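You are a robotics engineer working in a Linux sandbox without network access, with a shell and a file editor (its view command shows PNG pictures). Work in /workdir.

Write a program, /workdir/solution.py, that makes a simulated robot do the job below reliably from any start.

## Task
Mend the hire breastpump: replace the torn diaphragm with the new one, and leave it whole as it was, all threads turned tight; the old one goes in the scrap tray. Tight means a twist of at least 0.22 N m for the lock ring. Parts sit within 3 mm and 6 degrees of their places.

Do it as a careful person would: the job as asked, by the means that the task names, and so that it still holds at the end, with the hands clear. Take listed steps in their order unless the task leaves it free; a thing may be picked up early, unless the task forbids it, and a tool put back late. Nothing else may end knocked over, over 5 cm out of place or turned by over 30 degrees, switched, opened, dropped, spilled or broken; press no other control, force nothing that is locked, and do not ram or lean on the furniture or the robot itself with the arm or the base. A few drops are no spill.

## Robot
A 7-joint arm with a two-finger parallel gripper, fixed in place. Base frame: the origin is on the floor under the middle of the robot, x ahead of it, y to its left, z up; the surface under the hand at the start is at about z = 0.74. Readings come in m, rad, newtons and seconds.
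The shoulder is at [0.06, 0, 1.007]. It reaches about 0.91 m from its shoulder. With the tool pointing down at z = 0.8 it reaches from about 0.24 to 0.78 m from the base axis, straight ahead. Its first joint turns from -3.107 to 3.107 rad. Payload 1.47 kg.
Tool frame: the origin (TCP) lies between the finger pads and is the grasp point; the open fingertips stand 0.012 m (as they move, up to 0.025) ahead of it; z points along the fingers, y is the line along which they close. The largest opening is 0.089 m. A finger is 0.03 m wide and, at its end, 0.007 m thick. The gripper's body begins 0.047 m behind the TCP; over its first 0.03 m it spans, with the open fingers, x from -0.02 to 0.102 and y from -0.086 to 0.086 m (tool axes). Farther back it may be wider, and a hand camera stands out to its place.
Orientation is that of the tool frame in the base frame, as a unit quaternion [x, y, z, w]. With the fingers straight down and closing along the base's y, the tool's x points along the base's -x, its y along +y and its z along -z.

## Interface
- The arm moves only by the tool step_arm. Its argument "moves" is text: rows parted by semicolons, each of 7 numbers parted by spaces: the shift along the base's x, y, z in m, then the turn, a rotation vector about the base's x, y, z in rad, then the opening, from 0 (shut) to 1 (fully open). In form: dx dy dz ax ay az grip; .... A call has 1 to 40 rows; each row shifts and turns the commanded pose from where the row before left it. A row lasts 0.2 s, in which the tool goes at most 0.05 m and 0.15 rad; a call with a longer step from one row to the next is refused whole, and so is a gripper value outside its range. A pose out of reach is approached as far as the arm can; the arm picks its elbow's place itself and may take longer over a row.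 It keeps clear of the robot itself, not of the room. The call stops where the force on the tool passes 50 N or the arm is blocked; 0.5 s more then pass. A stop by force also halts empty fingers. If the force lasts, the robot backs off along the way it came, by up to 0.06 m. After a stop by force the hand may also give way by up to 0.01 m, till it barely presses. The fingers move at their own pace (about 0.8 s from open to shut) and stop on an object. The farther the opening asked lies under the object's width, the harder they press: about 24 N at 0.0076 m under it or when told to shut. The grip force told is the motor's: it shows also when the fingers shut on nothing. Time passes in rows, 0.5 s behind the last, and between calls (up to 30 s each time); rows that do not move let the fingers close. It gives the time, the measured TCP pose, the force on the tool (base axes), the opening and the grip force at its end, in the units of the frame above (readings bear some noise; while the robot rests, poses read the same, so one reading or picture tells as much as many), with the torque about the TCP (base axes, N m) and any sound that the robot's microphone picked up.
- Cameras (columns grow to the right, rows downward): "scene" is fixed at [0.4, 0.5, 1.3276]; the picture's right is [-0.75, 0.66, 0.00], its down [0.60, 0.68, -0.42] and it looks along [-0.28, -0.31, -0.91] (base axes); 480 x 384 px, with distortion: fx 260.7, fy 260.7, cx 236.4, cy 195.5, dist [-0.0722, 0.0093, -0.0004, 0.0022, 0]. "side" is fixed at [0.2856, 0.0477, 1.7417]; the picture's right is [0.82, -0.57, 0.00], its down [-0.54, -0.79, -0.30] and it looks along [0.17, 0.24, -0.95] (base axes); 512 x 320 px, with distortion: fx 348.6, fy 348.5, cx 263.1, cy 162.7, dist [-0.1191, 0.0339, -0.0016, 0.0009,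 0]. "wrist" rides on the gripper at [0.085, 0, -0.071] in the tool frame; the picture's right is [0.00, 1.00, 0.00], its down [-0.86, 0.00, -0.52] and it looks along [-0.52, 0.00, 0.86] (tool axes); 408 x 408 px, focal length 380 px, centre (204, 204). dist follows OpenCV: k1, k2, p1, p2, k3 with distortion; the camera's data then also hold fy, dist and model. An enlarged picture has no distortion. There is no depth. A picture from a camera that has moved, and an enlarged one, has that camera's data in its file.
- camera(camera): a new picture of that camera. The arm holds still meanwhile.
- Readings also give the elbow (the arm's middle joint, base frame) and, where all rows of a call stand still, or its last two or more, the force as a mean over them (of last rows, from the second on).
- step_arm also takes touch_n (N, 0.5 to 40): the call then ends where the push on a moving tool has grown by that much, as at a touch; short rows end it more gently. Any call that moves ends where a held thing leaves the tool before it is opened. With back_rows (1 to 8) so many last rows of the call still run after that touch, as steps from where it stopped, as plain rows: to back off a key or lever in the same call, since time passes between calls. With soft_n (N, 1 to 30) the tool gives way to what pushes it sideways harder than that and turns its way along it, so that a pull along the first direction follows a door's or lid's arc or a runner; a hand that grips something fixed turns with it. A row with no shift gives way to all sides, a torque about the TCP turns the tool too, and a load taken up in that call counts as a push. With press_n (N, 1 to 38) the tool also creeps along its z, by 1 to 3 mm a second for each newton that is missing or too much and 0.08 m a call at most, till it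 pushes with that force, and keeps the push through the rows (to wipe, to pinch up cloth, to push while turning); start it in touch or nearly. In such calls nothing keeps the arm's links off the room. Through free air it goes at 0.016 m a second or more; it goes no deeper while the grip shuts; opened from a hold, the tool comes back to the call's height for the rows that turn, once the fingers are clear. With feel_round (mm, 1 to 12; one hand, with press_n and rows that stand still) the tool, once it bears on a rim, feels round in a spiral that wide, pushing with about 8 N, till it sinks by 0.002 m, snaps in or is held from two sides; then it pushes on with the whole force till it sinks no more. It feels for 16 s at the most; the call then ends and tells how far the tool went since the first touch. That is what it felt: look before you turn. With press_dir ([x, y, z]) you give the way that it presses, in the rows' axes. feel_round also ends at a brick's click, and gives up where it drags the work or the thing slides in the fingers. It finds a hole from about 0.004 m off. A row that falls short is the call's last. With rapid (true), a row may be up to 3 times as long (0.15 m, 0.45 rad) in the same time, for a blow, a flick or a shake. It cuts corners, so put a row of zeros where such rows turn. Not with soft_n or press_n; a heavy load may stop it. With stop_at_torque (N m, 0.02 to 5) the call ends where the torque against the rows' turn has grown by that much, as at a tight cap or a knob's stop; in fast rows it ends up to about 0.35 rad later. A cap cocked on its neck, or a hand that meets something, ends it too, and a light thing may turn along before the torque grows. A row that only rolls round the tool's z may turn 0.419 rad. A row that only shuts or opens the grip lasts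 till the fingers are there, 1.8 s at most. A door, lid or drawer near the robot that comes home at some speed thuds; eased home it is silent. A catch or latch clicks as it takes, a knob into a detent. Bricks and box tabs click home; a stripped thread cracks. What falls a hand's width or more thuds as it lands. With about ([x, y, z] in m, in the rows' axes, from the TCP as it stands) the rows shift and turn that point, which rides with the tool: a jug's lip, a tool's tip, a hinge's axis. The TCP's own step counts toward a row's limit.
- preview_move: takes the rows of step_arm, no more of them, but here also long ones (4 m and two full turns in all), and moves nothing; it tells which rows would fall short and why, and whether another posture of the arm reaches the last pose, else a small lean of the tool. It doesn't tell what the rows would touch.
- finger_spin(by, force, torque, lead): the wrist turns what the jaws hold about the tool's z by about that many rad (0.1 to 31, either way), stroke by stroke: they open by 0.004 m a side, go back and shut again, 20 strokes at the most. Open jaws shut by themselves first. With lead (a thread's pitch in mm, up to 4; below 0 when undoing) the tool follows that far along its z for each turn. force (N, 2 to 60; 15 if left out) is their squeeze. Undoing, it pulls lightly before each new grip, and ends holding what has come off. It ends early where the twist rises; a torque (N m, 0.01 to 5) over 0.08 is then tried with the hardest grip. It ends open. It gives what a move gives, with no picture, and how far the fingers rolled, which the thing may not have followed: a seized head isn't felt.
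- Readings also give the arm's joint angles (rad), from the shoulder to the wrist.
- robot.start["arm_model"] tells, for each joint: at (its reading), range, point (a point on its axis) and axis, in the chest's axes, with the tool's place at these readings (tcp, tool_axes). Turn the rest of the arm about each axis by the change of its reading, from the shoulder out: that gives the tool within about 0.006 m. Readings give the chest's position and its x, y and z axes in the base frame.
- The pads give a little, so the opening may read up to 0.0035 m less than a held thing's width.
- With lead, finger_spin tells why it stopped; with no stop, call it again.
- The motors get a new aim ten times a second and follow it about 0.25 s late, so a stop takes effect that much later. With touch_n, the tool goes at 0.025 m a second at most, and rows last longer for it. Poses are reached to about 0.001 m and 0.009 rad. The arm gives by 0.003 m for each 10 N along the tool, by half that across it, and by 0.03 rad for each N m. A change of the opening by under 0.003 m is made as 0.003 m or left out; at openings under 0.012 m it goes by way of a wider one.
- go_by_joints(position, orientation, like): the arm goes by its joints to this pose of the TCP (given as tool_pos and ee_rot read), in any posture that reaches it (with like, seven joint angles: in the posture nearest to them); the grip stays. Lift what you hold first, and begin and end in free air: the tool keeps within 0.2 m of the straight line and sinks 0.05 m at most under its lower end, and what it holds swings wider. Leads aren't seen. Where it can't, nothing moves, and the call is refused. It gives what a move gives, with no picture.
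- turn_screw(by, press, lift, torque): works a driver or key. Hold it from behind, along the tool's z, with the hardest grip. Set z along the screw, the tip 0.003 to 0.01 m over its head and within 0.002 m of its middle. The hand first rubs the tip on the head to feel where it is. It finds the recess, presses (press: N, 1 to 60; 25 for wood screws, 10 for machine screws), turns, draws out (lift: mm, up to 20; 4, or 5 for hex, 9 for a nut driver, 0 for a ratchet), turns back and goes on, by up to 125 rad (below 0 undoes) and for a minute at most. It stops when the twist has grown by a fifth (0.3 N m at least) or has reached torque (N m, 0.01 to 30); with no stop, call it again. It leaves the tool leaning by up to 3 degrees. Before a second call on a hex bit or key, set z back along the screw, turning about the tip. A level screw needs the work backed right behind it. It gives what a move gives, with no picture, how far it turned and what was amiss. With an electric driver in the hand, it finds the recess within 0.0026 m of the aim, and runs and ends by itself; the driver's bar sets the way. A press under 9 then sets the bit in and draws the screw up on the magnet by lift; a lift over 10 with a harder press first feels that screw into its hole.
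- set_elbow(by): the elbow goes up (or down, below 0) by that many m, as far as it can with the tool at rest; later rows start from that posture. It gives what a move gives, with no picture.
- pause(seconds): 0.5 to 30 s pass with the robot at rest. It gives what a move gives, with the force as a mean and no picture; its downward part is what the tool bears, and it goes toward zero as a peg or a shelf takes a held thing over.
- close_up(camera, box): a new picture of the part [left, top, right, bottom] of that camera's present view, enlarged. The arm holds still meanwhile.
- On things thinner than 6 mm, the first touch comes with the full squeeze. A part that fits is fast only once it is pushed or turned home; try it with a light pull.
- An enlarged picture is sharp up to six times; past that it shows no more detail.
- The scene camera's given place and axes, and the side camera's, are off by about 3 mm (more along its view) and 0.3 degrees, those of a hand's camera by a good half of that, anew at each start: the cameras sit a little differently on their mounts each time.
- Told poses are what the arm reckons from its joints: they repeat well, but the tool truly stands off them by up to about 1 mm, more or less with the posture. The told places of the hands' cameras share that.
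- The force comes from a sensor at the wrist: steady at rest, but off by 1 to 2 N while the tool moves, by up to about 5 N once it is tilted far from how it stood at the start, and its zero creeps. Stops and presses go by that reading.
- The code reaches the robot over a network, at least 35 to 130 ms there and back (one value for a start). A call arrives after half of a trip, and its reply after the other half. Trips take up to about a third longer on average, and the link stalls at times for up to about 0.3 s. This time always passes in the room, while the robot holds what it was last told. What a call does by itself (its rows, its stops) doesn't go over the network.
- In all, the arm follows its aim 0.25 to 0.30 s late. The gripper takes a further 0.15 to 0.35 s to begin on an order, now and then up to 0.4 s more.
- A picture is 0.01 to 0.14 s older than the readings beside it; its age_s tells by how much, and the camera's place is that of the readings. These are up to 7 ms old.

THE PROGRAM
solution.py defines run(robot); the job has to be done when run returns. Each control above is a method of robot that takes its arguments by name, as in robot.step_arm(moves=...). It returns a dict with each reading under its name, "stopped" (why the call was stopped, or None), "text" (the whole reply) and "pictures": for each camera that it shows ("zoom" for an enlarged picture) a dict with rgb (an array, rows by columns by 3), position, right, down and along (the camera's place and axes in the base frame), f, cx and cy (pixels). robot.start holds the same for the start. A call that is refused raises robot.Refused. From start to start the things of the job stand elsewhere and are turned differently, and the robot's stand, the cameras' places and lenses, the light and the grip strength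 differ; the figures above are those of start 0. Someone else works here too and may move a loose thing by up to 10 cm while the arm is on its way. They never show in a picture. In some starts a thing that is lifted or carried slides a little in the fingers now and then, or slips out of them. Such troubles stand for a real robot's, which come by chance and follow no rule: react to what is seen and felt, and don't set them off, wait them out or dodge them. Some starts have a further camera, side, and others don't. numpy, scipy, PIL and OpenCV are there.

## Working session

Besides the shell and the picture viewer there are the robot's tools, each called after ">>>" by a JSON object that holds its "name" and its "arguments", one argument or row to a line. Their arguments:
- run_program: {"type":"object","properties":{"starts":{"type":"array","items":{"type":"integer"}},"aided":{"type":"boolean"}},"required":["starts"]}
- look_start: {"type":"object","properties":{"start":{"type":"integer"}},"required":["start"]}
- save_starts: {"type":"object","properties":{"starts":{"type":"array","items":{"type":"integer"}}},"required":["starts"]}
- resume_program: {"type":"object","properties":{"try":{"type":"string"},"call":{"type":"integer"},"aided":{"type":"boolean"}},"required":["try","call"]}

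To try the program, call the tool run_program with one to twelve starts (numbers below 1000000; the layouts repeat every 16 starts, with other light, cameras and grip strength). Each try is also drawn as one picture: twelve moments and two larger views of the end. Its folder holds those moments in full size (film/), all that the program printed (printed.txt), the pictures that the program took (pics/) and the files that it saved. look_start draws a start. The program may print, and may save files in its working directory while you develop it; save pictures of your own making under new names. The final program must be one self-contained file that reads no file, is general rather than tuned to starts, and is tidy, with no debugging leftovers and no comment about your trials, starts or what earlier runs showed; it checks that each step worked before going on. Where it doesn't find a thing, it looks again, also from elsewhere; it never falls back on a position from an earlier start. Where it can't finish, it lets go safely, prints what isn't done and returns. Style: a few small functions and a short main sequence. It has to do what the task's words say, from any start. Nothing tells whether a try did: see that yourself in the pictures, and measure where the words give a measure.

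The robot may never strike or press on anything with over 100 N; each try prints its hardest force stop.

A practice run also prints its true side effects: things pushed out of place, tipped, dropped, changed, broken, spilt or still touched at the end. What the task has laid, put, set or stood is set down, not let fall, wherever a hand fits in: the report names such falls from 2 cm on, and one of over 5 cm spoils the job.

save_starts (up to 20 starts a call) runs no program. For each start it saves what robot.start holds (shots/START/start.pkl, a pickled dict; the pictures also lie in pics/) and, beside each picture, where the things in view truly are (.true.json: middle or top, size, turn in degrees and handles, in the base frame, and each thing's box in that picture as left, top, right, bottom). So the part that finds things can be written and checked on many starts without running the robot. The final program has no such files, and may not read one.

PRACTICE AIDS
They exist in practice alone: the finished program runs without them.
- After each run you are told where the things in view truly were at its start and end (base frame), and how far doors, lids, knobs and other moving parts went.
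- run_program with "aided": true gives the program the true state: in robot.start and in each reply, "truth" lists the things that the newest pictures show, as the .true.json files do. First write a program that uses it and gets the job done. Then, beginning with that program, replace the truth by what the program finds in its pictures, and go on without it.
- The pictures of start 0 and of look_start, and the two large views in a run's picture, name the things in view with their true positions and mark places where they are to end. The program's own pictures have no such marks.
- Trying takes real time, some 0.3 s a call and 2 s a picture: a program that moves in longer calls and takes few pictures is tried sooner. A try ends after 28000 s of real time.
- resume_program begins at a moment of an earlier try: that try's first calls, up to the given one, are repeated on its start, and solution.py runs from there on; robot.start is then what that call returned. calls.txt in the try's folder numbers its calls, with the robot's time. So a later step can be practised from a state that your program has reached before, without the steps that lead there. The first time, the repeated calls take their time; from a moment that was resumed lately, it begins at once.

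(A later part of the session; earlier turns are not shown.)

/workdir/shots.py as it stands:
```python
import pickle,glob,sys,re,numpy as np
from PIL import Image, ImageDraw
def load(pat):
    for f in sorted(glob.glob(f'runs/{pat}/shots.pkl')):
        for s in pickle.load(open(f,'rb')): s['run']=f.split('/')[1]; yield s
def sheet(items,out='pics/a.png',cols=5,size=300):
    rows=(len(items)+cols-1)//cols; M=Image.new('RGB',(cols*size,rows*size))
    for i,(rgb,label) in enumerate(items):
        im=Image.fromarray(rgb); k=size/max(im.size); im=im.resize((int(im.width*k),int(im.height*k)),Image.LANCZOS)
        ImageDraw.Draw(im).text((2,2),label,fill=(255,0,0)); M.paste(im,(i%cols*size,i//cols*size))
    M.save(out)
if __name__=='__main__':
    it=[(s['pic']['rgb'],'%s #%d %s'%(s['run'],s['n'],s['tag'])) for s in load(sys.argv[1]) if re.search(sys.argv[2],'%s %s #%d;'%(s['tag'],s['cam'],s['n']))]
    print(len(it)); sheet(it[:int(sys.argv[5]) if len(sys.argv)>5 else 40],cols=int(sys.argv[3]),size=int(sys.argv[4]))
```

>>> {"name": "run_program", "arguments": {
  "starts": [19,22,23,25,27,28],
  "aided": true
}}

```text
start 19: the program ran to its end; ended at 796 s after 372 calls; force stops 0; side effects: none; picture: runs/081_start19/film.png
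truly, at the start (base frame, m): hire breastpump middle [0.345, 0.097, 0.782], turned -80.0 degrees; new diaphragm middle [0.532, 0.05, 0.754], turned -98.0 degrees; pump dome middle [0.357, 0.099, 0.843], turned -80.0 degrees; lock ring middle [0.357, 0.099, 0.824], turned -80.0 degrees; torn diaphragm middle [0.357, 0.099, 0.827], turned -80.0 degrees; scrap top [0.55, -0.31, 0.744], turned -90.0 degrees; scrap tray middle [0.55, -0.31, 0.754], turned -90.0 degrees; leaflet middle [0.687, -0.005, 0.873], turned -89.0 degrees
truly, at the end (base frame, m): hire breastpump middle [0.345, 0.096, 0.782], turned -80.0 degrees; new diaphragm middle [0.356, 0.098, 0.828], turned -40.0 degrees; pump dome middle [0.331, 0.052, 0.825], turned -21.0 degrees; lock ring middle [0.357, 0.309, 0.748], turned 128.0 degrees; torn diaphragm middle [0.547, -0.309, 0.758], turned -121.0 degrees; scrap top [0.551, -0.31, 0.744], turned -90.0 degrees
drop#86 dome z0.757 t0; drop#133 torn z0.829 t30; drop#209 new  z0.822 t0; drop#273 dome z0.825 t0; Stopped: the dome is nowhere to be seen. Not done: put the dome back, screw the lock ring tight

start 22: the program ran to its end; ended at 845 s after 411 calls; force stops 0; side effects: none; picture: runs/081_start22/film.png
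truly, at the start (base frame, m): hire breastpump middle [0.412, 0.397, 0.782], turned -19.0 degrees; new diaphragm middle [0.287, 0.692, 0.754], turned -91.0 degrees; pump dome middle [0.416, 0.409, 0.843], turned -19.0 degrees; lock ring middle [0.416, 0.409, 0.824], turned -19.0 degrees; torn diaphragm middle [0.416, 0.409, 0.827], turned -19.0 degrees; scrap top [0.679, 0.311, 0.744], turned -45.0 degrees; scrap tray middle [0.679, 0.311, 0.754], turned -45.0 degrees
truly, at the end (base frame, m): hire breastpump middle [0.411, 0.398, 0.782], turned -19.0 degrees; new diaphragm middle [0.414, 0.409, 0.827], turned -113.0 degrees; pump dome middle [0.416, 0.409, 0.843], turned 143.0 degrees; lock ring middle [0.415, 0.409, 0.824], turned -118.0 degrees; torn diaphragm middle [0.677, 0.309, 0.758], turned 97.0 degrees; scrap top [0.679, 0.311, 0.744], turned -45.0 degrees; leaflet middle [0.657, 0.633, 0.873], turned -55.0 degrees; scrap tray middle [0.679, 0.311, 0.754], turned -45.0 degrees
drop#44 lock z0.839 t50; drop#158 torn z0.829 t32; drop#233 new  z0.754 t0; drop#283 dome z0.756 t146; drop#354 lock z0.748 t0; The pump is mended.

start 23: the program ran to its end; ended at 429 s after 204 calls; force stops 0; side effects: none; picture: runs/081_start23/film.png
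truly, at the start (base frame, m): hire breastpump middle [0.44, 0.005, 0.782], turned -33.0 degrees; new diaphragm middle [0.729, 0.263, 0.754], turned -160.0 degrees; pump dome middle [0.446, 0.015, 0.843], turned -33.0 degrees; lock ring middle [0.446, 0.015, 0.824], turned -33.0 degrees; torn diaphragm middle [0.446, 0.015, 0.827], turned -33.0 degrees; scrap top [0.55, -0.36, 0.744], turned -90.0 degrees; scrap tray middle [0.55, -0.36, 0.754], turned -90.0 degrees; leaflet middle [0.769, -0.142, 0.873], turned -102.0 degrees
truly, at the end (base frame, m): hire breastpump middle [0.44, 0.005, 0.782], turned -33.0 degrees; new diaphragm middle [0.729, 0.263, 0.754], turned -160.0 degrees; pump dome middle [0.439, -0.045, 0.825], turned -30.0 degrees; lock ring middle [0.448, 0.225, 0.748], turned 35.0 degrees; torn diaphragm middle [0.446, 0.015, 0.828], turned -38.0 degrees; scrap top [0.55, -0.36, 0.744], turned -90.0 degrees; leaflet middle [0.769, -0.142, 0.873], turned -102.0 degrees; scrap tray middle [0.55, -0.36, 0.754], turned -90.0 degrees
drop#45 lock z0.748 t180; drop#159 dome z0.825 t0; Stopped: the fingers get no hold of the dome. Not done: take off the dome, scrap the torn diaphragm, seat the new diaphragm, put the dome back, screw the lock ring tight

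start 25: the program ran to its end; ended at 796 s after 347 calls; force stops 0; side effects: none; picture: runs/081_start25/film.png
truly, at the start (base frame, m): hire breastpump middle [0.364, 0.21, 0.782], turned -35.0 degrees; new diaphragm middle [0.304, 0.441, 0.754], turned 43.0 degrees; pump dome middle [0.371, 0.22, 0.843], turned -35.0 degrees; lock ring middle [0.371, 0.22, 0.824], turned -35.0 degrees; torn diaphragm middle [0.371, 0.22, 0.827], turned -35.0 degrees; scrap top [0.679, 0.17, 0.744], turned -45.0 degrees
truly, at the end (base frame, m): hire breastpump middle [0.364, 0.21, 0.782], turned -35.0 degrees; new diaphragm middle [0.37, 0.22, 0.827], turned -33.0 degrees; pump dome middle [0.37, 0.22, 0.843], turned -78.0 degrees; lock ring middle [0.37, 0.22, 0.824], turned -120.0 degrees; torn diaphragm middle [0.679, 0.168, 0.758], turned 166.0 degrees; scrap top [0.68, 0.17, 0.744], turned -45.0 degrees; leaflet middle [0.588, 0.514, 0.873], turned -60.0 degrees; scrap tray middle [0.68, 0.17, 0.754], turned -45.0 degrees
drop#45 lock z0.748 t180; drop#149 dome z0.757 t0; drop#196 torn z0.754 t0; drop#247 new  z0.754 t0; The pump is mended.

start 27: the program ran to its end; ended at 686 s after 318 calls; force stops 0; side effects: none; picture: runs/081_start27/film.png
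truly, at the start (base frame, m): hire breastpump middle [0.438, 0.317, 0.782], turned 10.0 degrees; new diaphragm middle [0.381, 0.577, 0.754], turned -101.0 degrees; pump dome middle [0.436, 0.328, 0.843], turned 10.0 degrees; lock ring middle [0.436, 0.328, 0.824], turned 10.0 degrees; torn diaphragm middle [0.436, 0.328, 0.827], turned 10.0 degrees; scrap top [0.714, 0.205, 0.744], turned -45.0 degrees
truly, at the end (base frame, m): hire breastpump middle [0.438, 0.316, 0.782], turned 10.0 degrees; new diaphragm middle [0.436, 0.327, 0.827], turned -158.0 degrees; pump dome middle [0.436, 0.329, 0.843], turned 1.0 degrees; lock ring middle [0.436, 0.328, 0.824], turned -2.0 degrees; torn diaphragm middle [0.714, 0.204, 0.758], turned -13.0 degrees; scrap top [0.715, 0.205, 0.744], turned -45.0 degrees; leaflet middle [0.674, 0.51, 0.873], turned -43.0 degrees; scrap tray middle [0.715, 0.205, 0.754], turned -45.0 degrees
drop#43 lock z0.816 t180; drop#189 new  z0.754 t0; drop#257 lock z0.816 t0; The pump is mended.

start 28: the program ran to its end; ended at 676 s after 312 calls; force stops 0; side effects: none; picture: runs/081_start28/film.png
truly, at the start (base frame, m): hire breastpump middle [0.551, 0.359, 0.782], turned -9.0 degrees; new diaphragm middle [0.431, 0.517, 0.754], turned 98.0 degrees; pump dome middle [0.553, 0.371, 0.843], turned -9.0 degrees; lock ring middle [0.553, 0.371, 0.824], turned -9.0 degrees; torn diaphragm middle [0.553, 0.371, 0.827], turned -9.0 degrees; scrap top [0.82, 0.24, 0.744], turned -45.0 degrees
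truly, at the end (base frame, m): 
drop#45 lock z0.816 t180; drop#170 torn z0.822 t0; drop#269 lock z0.770 t123; Stopped: the lock ring doesn't go into its place. Not done: screw the lock ring tight
```

```bash
cd /workdir && cp mot.py mot_081.py; cp vis.py vis_081.py
show(){ ./lf $1 | awk -v n="^$2 " '$0~n{f=1} f' | grep '>\|## [srgl][tera]\|STOP' | grep -v 'held' | sed -e 's/ F\[.*//' -e 's/tilt0//' -e "s/{'touch_n': .}//" | head -$3 | tr -s ' \n' ' '; echo; echo; }; show 081_start19 273 14; show 081_start23 159 18; show 081_start28 269 9
python3 - <<'EOF'
import shots,numpy as np
it=[]
for r,n in(('081_start19',273),('081_start23',159)):
    k=0
    for s in shots.load(r):
        p=s['pic']
        if s['n']>n and s['cam']=='wrist':
            d=(np.array(s['T']['pump dome']['centre'])-p['position'])@np.array([p['right'],p['down'],p['along']]).T; c=(204+380*d[:2]/d[2]).astype(int)
            if (abs(c-204)<150).all() and k<3:
                k+=1; q=int(380*.07/d[2]); it.append((np.pad(p['rgb'],((q,q),(q,q),(0,0)))[c[1]:c[1]+2*q,c[0]:c[0]+2*q],'%s#%d'%(r[9:],s['n'])))
shots.sheet(it,cols=6,size=180)
EOF
```

```text
## recover dome > spot_fallen dome NONE > spot_fallen dome NONE > spot_fallen dome NONE > spot dome NONE 326 t692 [.7456,-.203,1.0093] 329 t706 [.6407,-.1655,.8732] ## let_go 

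## recover dome > spot_fallen dome NONE > spot dome .41 err[ . -.5 . ] ## grasp dome > spot dome .38 err[.5 3.3 . ] > spot dome NONE > spot dome .41 err[-.5 -.5 . ] > spot dome .34 err[ 4.9 11. . ] > spot dome .47 err[-.7 1.8 . ] > spot dome .36 err[ 4.9 11.7 . ] > spot dome .44 err[-.3 2. . ] > spot dome NONE > spot dome .40 err[-.1 -.4 . ] > spot dome .34 err[ 4.7 10.9 . ] ## let_go 

## recover lock ring > spot_fallen lock ring .67 err[ 9.4 -1.4 -2. ] tilt44 ## stand_up lock ring ## set_down lock ring 291 t630 [.3342,.3825,.764] 297 t644 [.3348,.3828,.7637] 303 t657 [.3329,.3822,.764] 309 t670 [.3328,.3822,.7639] ## let_go 
```

View /workdir/pics/a.png

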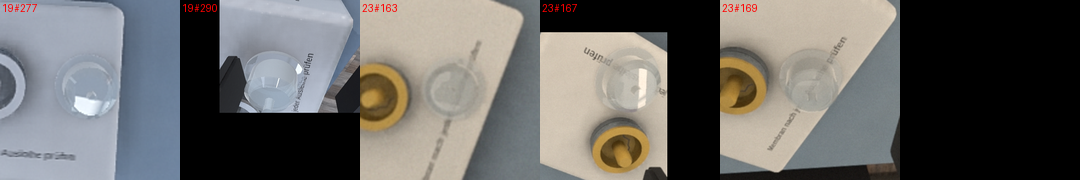

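```bash
cd /workdir && cat mk && wc -l vis.py mot.py
```

```text
#!/bin/bash
# mk [extra.py] : dev build ; mk final : clean build
if [ "$1" = final ]; then cat vis.py mot.py > solution.py; else cat vis.py mot.py $1 spy.py trc.py > solution.py; fi; python3 -c "import solution"
  355 vis.py
  605 mot.py
  960 total
```

```bash
cd /workdir && cat vis.py
```

```text
"""Mend the hire breastpump: swap the torn diaphragm for the new one and close the pump again."""
from collections import namedtuple
from contextlib import suppress
from itertools import islice, product

import cv2
import numpy as np
from scipy import ndimage
from scipy.optimize import least_squares
from scipy.spatial.transform import Rotation

UP = np.array([0.0, 0.0, 1.0])
UPRIGHT = Rotation.identity()
UPSIDE_DOWN = Rotation.from_quat([0, 1, 0, 0])

# The robot.
SHOULDER = np.array([0.06, 0.0, 1.007])
OPEN = 0.0888            # largest opening of the fingers
HALF_FINGER = 0.015      # half of a finger's width
MOST_LEAN = 1.05         # of the fingers, if the wrist is to stay clear of the table

# Heights. A part's place is its foot: the middle of its underside.
TABLE = 0.74
TRAY_FLOOR = TABLE + 0.004
TRAY_RIM = TABLE + 0.028
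PUMP_TOP = TABLE + 0.068
DIAPHRAGM_SEAT = PUMP_TOP + 0.005
DOME_SEAT = PUMP_TOP + 0.0185
RING_TIGHT = PUMP_TOP + 0.008
RING_LOOSE = PUMP_TOP + 0.014
CARRY_HEIGHT = PUMP_TOP + 0.10     # of the TCP: a held part clears the closed pump
SURVEY_HEIGHT = TABLE + 0.34       # of the TCP: the hand clears the standing leaflet


# ---------------------------------------------------------------- colours (logarithmic RGB)

def blue(c):
    return c[..., 2] - c[..., 0]


def magenta(c):
    return (c[..., 0] + c[..., 2]) / 2 - c[..., 1]


def is_purple(c):
    return (magenta(c) > 0.11) & (blue(c) > -0.35)


def is_yellow(c):
    return (magenta(c) < -0.1) & (blue(c) < -0.35)


def is_red(c):
    return (magenta(c) > 0.16) & (blue(c) < -0.4)


def is_plain(c):
    return ~(is_purple(c) | is_yellow(c) | is_red(c))


def lighter(a, b):
    return (a - b).mean(axis=-1)


# A round part is a set of circles (radius, height over its foot): those that make its `outline`,
# the edge of its `mouth`, and a `band` on its face. `tint` tests that band's colour and `shading`
# its lightness against the core within and the ground around. A match counts from the score `sure`
# on. The fingers take the part where it is `width` wide, their tips `grip` over its foot. After a
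# fall it may rest in any of its `tilts` (degrees).
Part = namedtuple("Part", "name sure width grip height tilts outline mouth band tint shading",
                  defaults=[None] * 7 + [lambda band, core, around: True])

RING = Part("lock ring", sure=0.5, width=0.060, grip=0.002, height=0.017,
            tilts=(0, 20, 35, 50, 90, 180), outline=((0.030, 0.0), (0.030, 0.015)),
            mouth=(0.0208, 0.017), band=(0.026, 0.017), tint=is_purple)
DOME = Part("dome", sure=0.33, width=0.040, grip=0.006, height=0.034, tilts=(0, 107, 147),
            outline=((0.026, 0.0), (0.026, 0.003), (0.020, 0.021), (0.015, 0.026)),
            mouth=(0.020, 0.003), band=(0.023, 0.003), tint=is_plain,
            shading=lambda band, core, around: lighter(band, core) < 0.25)
NEW = Part("new diaphragm", sure=0.6, width=0.012, grip=0.0155, height=0.029, tilts=(0, 18, 33),
           outline=((0.026, 0.011), (0.026, 0.0135)),
           mouth=(0.019, 0.0135), band=(0.0225, 0.0135), tint=is_plain,
           shading=lambda band, core, around: (lighter(band, core) > 0.05)
           & (lighter(around, band) < 0.2))
TORN = NEW._replace(name="torn diaphragm", sure=0.4, tint=is_yellow, shading=RING.shading)
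NECK = Part("neck", sure=0.5, width=0.052, outline=((0.026, 0.0), (0.026, 0.016)),
            mouth=(0.021, 0.016), band=(0.0235, 0.016), tint=is_plain,
            shading=lambda band, core, around: lighter(around, band) > 0.15)
TRAY = Part("scrap tray", sure=0.5, width=0.15)

Sighting = namedtuple("Sighting", "foot rot score")

ANGLES = np.linspace(0, 2 * np.pi, 48, endpoint=False)
SPOKES = np.stack([np.cos(ANGLES), np.sin(ANGLES), 0 * ANGLES], axis=-1)


def at(point, z):
    return np.array([point[0], point[1], z])


def apart(a, b):
    """Level distance."""
    return np.linalg.norm((a - b)[..., :2], axis=-1)


def in_batches(function, items):
    return np.concatenate([[]] + [function(items[i:i + 5000]) for i in range(0, len(items), 5000)])


def grid(middle, reach, step, z):
    """Points of a level square around `middle`, as rows by columns by 3."""
    line = np.arange(-reach, reach + step / 2, step)
    return np.stack(np.meshgrid(middle[0] + line, middle[1] + line, [z], indexing="ij"), -1)[:, :, 0]


# ---------------------------------------------------------------- seeing

class View:
    """A picture, read at points of the base frame."""

    def __init__(self, picture, shift=0.0, hidden=(), zoom=1):
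        self.picture, self.zoom = picture, zoom
        self.eye = np.array(picture["position"]) + shift
        self.axes = np.array([picture["right"], picture["down"], picture["along"]])
        large = cv2.resize(picture["rgb"], None, fx=zoom, fy=zoom, interpolation=cv2.INTER_CUBIC)
        smooth = cv2.GaussianBlur(large.astype(np.float32), (0, 0), 0.8)
        self.colours = np.log(smooth + 8)
        self.clear = np.ones(smooth.shape[:2], np.uint8)
        for corners in hidden:
            cv2.fillConvexPoly(self.clear, cv2.convexHull(self.pixels(corners).astype(np.int32)), 0)
        slope = (ndimage.gaussian_filter(self.colours, (2, 2, 0), order=(0, 1, 0))
                 + 1j * ndimage.gaussian_filter(self.colours, (2, 2, 0), order=(1, 0, 0)))
        edges = self.clear * (slope ** 2).sum(-1) / ((abs(slope) ** 2).sum(-1) + 0.015 ** 2)
        self.edges = np.dstack([edges.real, edges.imag])  # twice the edges' direction, as a vector

    def pixels(self, points):
        pic = self.picture
        seen = (points - self.eye) @ self.axes.T
        x, y = np.moveaxis(seen[..., :2] / np.maximum(seen[..., 2:], 1e-3), -1, 0)
        if "dist" in pic:
            k1, k2, p1, p2, k3 = pic["dist"]
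            r = np.minimum(x * x + y * y, 3)
            scale = 1 + r * (k1 + r * (k2 + r * k3)) + 2 * (p1 * y + p2 * x)
            x, y = x * scale + p2 * r, y * scale + p1 * r
        pixels = np.stack([pic["cx"] + pic["f"] * x, pic["cy"] + pic.get("fy", pic["f"]) * y], -1)
        return (pixels + 0.5) * self.zoom - 0.5

    def read(self, layer, points):
        """A layer's values at rows by columns of points; zero outside the picture."""
        return cv2.remap(layer, self.pixels(points).astype(np.float32), None, cv2.INTER_LINEAR)

    def normals(self, points, tangents):
        """Unit normals in the picture, as complex numbers, of edges along these tangents."""
        across = (self.pixels(points + 0.001 * tangents) - self.pixels(points)) @ [1j, -1]
        return across / np.maximum(abs(across), 1e-9)


def circle(ring, spokes):
    return ring[..., :1] * spokes + ring[..., 1:] * UP


def edge_points(view, part, feet, rot, spokes=SPOKES):
    """The part's outline and mouth as seen with its foot at each of `feet`: points, outward
    directions and tangents."""
    rings = np.array(part.outline)
    sight = rot.inv().apply(view.eye - feet)
    slant = (sight @ spokes.T / sight[:, 2:])[..., None]
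    outline = circle(rings[np.argmax(rings[:, 0] - rings[:, 1] * slant, axis=-1)], spokes)
    mouth = np.broadcast_to(circle(np.array(part.mouth), spokes), outline.shape)
    points = feet[:, None] + np.concatenate([outline, mouth], axis=1) @ rot.as_matrix().T
    both = np.vstack([spokes, spokes])
    return points, rot.apply(both), rot.apply(np.cross(UP, both))


def edge_match(view, part, feet, rot):
    """For each foot, the share of the part's edges that the picture shows there."""
    points, _, tangents = edge_points(view, part, feet, rot, SPOKES[::2])
    found = view.read(view.edges, points) @ [1, 1j]
    return (found / view.normals(points, tangents) ** 2).real.mean(axis=1)


def paint_match(view, part, feet):
    """For each foot, the share of the upright part's face that has the right colours."""
    radius, height = part.band
    colours = [view.read(view.colours, feet[:, None] + circle(np.array([r, height]), SPOKES[::4]))
               for r in (radius, radius - 0.008, radius + 0.012)]
    return (part.tint(colours[0]) & part.shading(*colours) & (colours[0][..., 0] > 0)).mean(axis=1)


def neck_match(view, feet):
    """For each foot, how sharply a dark wall like the neck's stands out from the ground there."""
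    facing = SPOKES[SPOKES @ (view.eye - feet[0]) > 0]
    wall, ground = (view.read(view.colours, feet[:, None] + r * facing) for r in (0.025, 0.027))
    return np.clip(lighter(ground, wall), 0, 0.4).mean(axis=1)


def refine(view, part, foot, rot, shifts, turns=()):
    """Fit the part's edges to the picture's, shifting along and turning about the given axes."""
    shifts, turns = np.reshape(shifts, (-1, 3)), np.reshape(turns, (-1, 3))

    def moved(change):
        turn = Rotation.from_rotvec(change[len(shifts):] @ turns * 0.03)
        return foot + change[:len(shifts)] @ shifts * 0.001, turn

    def misfit(change):
        new_foot, turn = moved(change)
        gap = view.pixels(new_foot + turn.apply(points - foot)) - targets
        return np.r_[weights * (gap @ [1, 1j] / normals).real, 0.05 * change]

    for reach in (0.002, 0.0012, 0.0008):
        (points,), outward, tangents = edge_points(view, part, foot[None], rot)
        across = points[:, None] + np.linspace(-reach, reach, 41)[:, None] * outward[:, None]
        half = 0.0004 * outward[:, None]
        jump = view.read(view.colours, across + half) - view.read(view.colours, across - half)
        jump = np.linalg.norm(jump, axis=-1)
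        best = jump.argmax(axis=1)
        targets = view.pixels(across[np.arange(len(best)), best])
        normals = view.normals(points, tangents)
        weights = (np.minimum(jump.max(axis=1) / 0.1, 1) * (best % 40 > 0)
                   * view.read(view.clear, across).min(axis=1))
        fit = least_squares(misfit, np.zeros(len(shifts) + len(turns)), loss="cauchy", f_scale=0.6)
        foot, turn = moved(fit.x)
        rot = turn * rot
    return Sighting(foot, rot, edge_match(view, part, foot[None], rot)[0])


def matches(view, part, near, reach):
    """Where the upright part shows within `reach` of a place and at its height: best first."""
    if part is TRAY:
        yield from tray_matches(view, near, reach)
        return
    step = np.clip(np.linalg.norm(view.eye - near) / 130, 0.001, 0.004)
    feet = grid(near, reach, step, near[2]).reshape(-1, 3)
    feet = feet[in_batches(lambda some: paint_match(view, part, some), feet) > 0.45]
    scores = in_batches(lambda some: edge_match(view, part, some, UPRIGHT), feet)
    while scores.max(initial=0) > 0.8 * part.sure:
        around = grid(feet[scores.argmax()], 0.008, 0.001, near[2]).reshape(-1, 3)
        fits = edge_match(view, part, around, UPRIGHT)
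        if part is DOME and near[2] > PUMP_TOP:  # the neck is under it, and mustn't be taken for it
            fits += neck_match(view, around + (PUMP_TOP - near[2]) * UP) - neck_match(view, around)
        foot = around[fits.argmax()]
        scores[apart(feet, foot) < 0.03] = 0
        seen = refine(view, part, foot, UPRIGHT, np.eye(3)[:2])
        if seen.score > part.sure and paint_match(view, part, seen.foot[None])[0] > 0.45:
            yield seen


def spot(view, part, near, reach):
    return next(matches(view, part, near, reach), None)


def foot_height(part, tilt):
    """How high the foot of a tilted part is over its lowest point."""
    return max(r * np.sin(tilt) - h * np.cos(tilt) for r, h in part.outline + ((0.005, part.height),))


def stands_out(view, part, inside, around):
    """For rows of points: how much more of the inside than of the surface around looks like the part."""
    surface = np.median(view.read(view.colours, around), axis=1, keepdims=True)

    def share(points):
        seen = view.read(view.colours, points)
        shade = np.minimum(lighter(seen, surface), 0)[..., None]
        differs = np.linalg.norm(seen - shade - surface, axis=-1) > 0.15
        return np.mean(differs & part.tint(seen) & view.read(view.clear, points), axis=1)

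    return share(inside) - 2 * share(around)


def lumps(view, part, near, reach):
    """Where something like the part, in any pose, lies on a surface at this height: best first."""
    cells = grid(near, reach, 0.005, near[2] + part.height / 2).reshape(-1, 1, 3)
    inside = np.vstack([0.012 * SPOKES[::6], 0.023 * SPOKES[::3]])
    scores = stands_out(view, part, cells + inside, cells + 0.042 * SPOKES[::2])
    while scores.max() > 0.3:
        best = cells[scores.argmax(), 0]
        yield Sighting(at(best, near[2]), UPRIGHT, scores.max())
        scores[apart(cells[:, 0], best) < 0.05] = 0


def spot_fallen(views, part, near):
    """The part at rest on a surface near this place, in whichever of its tilts fits best."""
    heights = np.arange(near[2], min(near[2], PUMP_TOP) - 0.001, -0.006)  # it may hang from the neck
    cells = np.reshape([grid(near, 0.026, 0.002, z) for z in heights], (-1, 3))
    coarse = [View(view.picture, view.eye - view.picture["position"], zoom=0.4) for view in views]
    fits = []
    for tilt, heading in product(np.radians(part.tilts), ANGLES[::2]):
        rot = Rotation.from_euler("ZY", [heading, tilt])
        feet = cells + at(-rot.apply(UP) * part.height / 2, foot_height(part, tilt))
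        scores = sum(edge_match(view, part, feet, rot) for view in coarse)
        fits.append(Sighting(feet[scores.argmax()], rot, scores.max()))
    fits = sorted(fits, key=lambda fit: -fit.score)[:6]
    views = sorted(views, key=lambda view: abs((view.eye - fits[0].foot) @ fits[0].rot.apply(UP)))
    for view in views * 2:  # the one that faces the part more squarely comes last
        fits = [refine(view, part, fit.foot, fit.rot, view.axes[:2], np.eye(3)[:2]) for fit in fits]
    seen = max(fits, key=lambda fit: fit.score + edge_match(views[0], part, fit.foot[None], fit.rot))
    outline = edge_points(views[-1], part, seen.foot[None], seen.rot)[0][:, :len(SPOKES)]
    margin = 0.15 * (outline - outline.mean(axis=1))
    distinct = stands_out(views[-1], part, outline - margin, outline + margin)[0]
    return seen if distinct > 0.2 and seen.score > 0.6 * part.sure else None


def tray_matches(view, near, reach):
    """The red patches that have the tray's length and width."""
    cells = grid(near, reach + 0.08, 0.004, TRAY_RIM - 0.004)
    red = ndimage.binary_closing(is_red(view.read(view.colours, cells)), iterations=2)
    patches, count = ndimage.label(red)
    for label in range(1, count + 1):
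        middle, sides, _ = cv2.minAreaRect(cells[patches == label][:, :2].astype(np.float32))
        score = 1 - abs(np.sort(sides) / (0.10, 0.12) - 1).sum()
        if score > TRAY.sure:
            yield Sighting(at(middle, TABLE), UPRIGHT, score)


def bare_table(view, cells):
    """Which of these cells show the bare top: it is the bluest large area among them."""
    colours = view.read(view.colours, cells)
    untinted = (colours[..., 0] > 2) & (abs(magenta(colours)) < 0.09)
    if not untinted.any():
        return untinted
    top = untinted & (blue(colours) > np.percentile(blue(colours)[untinted], 85) - 0.13)
    return top & (lighter(colours, np.median(colours[top], axis=0)) > -0.7)


def ring_match(view, feet, rot):
    """For each foot, how well the ring's edges match, and how clearly the purple ends at its outline."""
    points, outward, _ = edge_points(view, RING, feet, rot, SPOKES[::2])
    inside, outside = (magenta(view.read(view.colours, points + by * outward)) for by in (-0.002, 0.002))
    return (edge_match(view, RING, feet, rot)
            + 3 * np.clip(inside - outside, 0, 0.2)[:, :len(outward) // 2].mean(axis=1))


def spot_held(view, part, foot, rot, tool):
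    """The part between the fingers: it may have slid along the pads and turned about their axis."""
    x, y, z = tool.as_matrix().T
    slides = grid((0, 0), 0.012, 0.00075, 0).reshape(-1, 3) @ [x, z, y]
    fits = []
    for pitch in np.linspace(-0.5, 0.5, 13):
        turned = Rotation.from_rotvec(pitch * y) * rot
        slid = foot + slides[ring_match(view, foot + slides, turned).argmax()]
        fits.append(refine(view, part, slid, turned, [x, y, z], [y]))
    return max(fits, key=lambda fit: ring_match(view, fit.foot[None], fit.rot)[0])


def tip_ahead(width):
    """How far the fingertips stand ahead of the TCP: they swing forward as they close."""
    return np.sqrt(0.055 ** 2 - (width / 2 - 0.009) ** 2) - 0.030


def finger_corners(pos, rot, width):
    """For each finger, the corners of a wedge around it."""
    inner, tip = width / 2 - 0.001, tip_ahead(width) + 0.001
    wedge = [(inner, tip), (inner + 0.009, tip), (inner, -0.035), (inner + 0.028, -0.035)]
    return [pos + rot.apply([(x, side * y, z) for x in (-0.017, 0.017) for y, z in wedge])
            for side in (-1, 1)]
```

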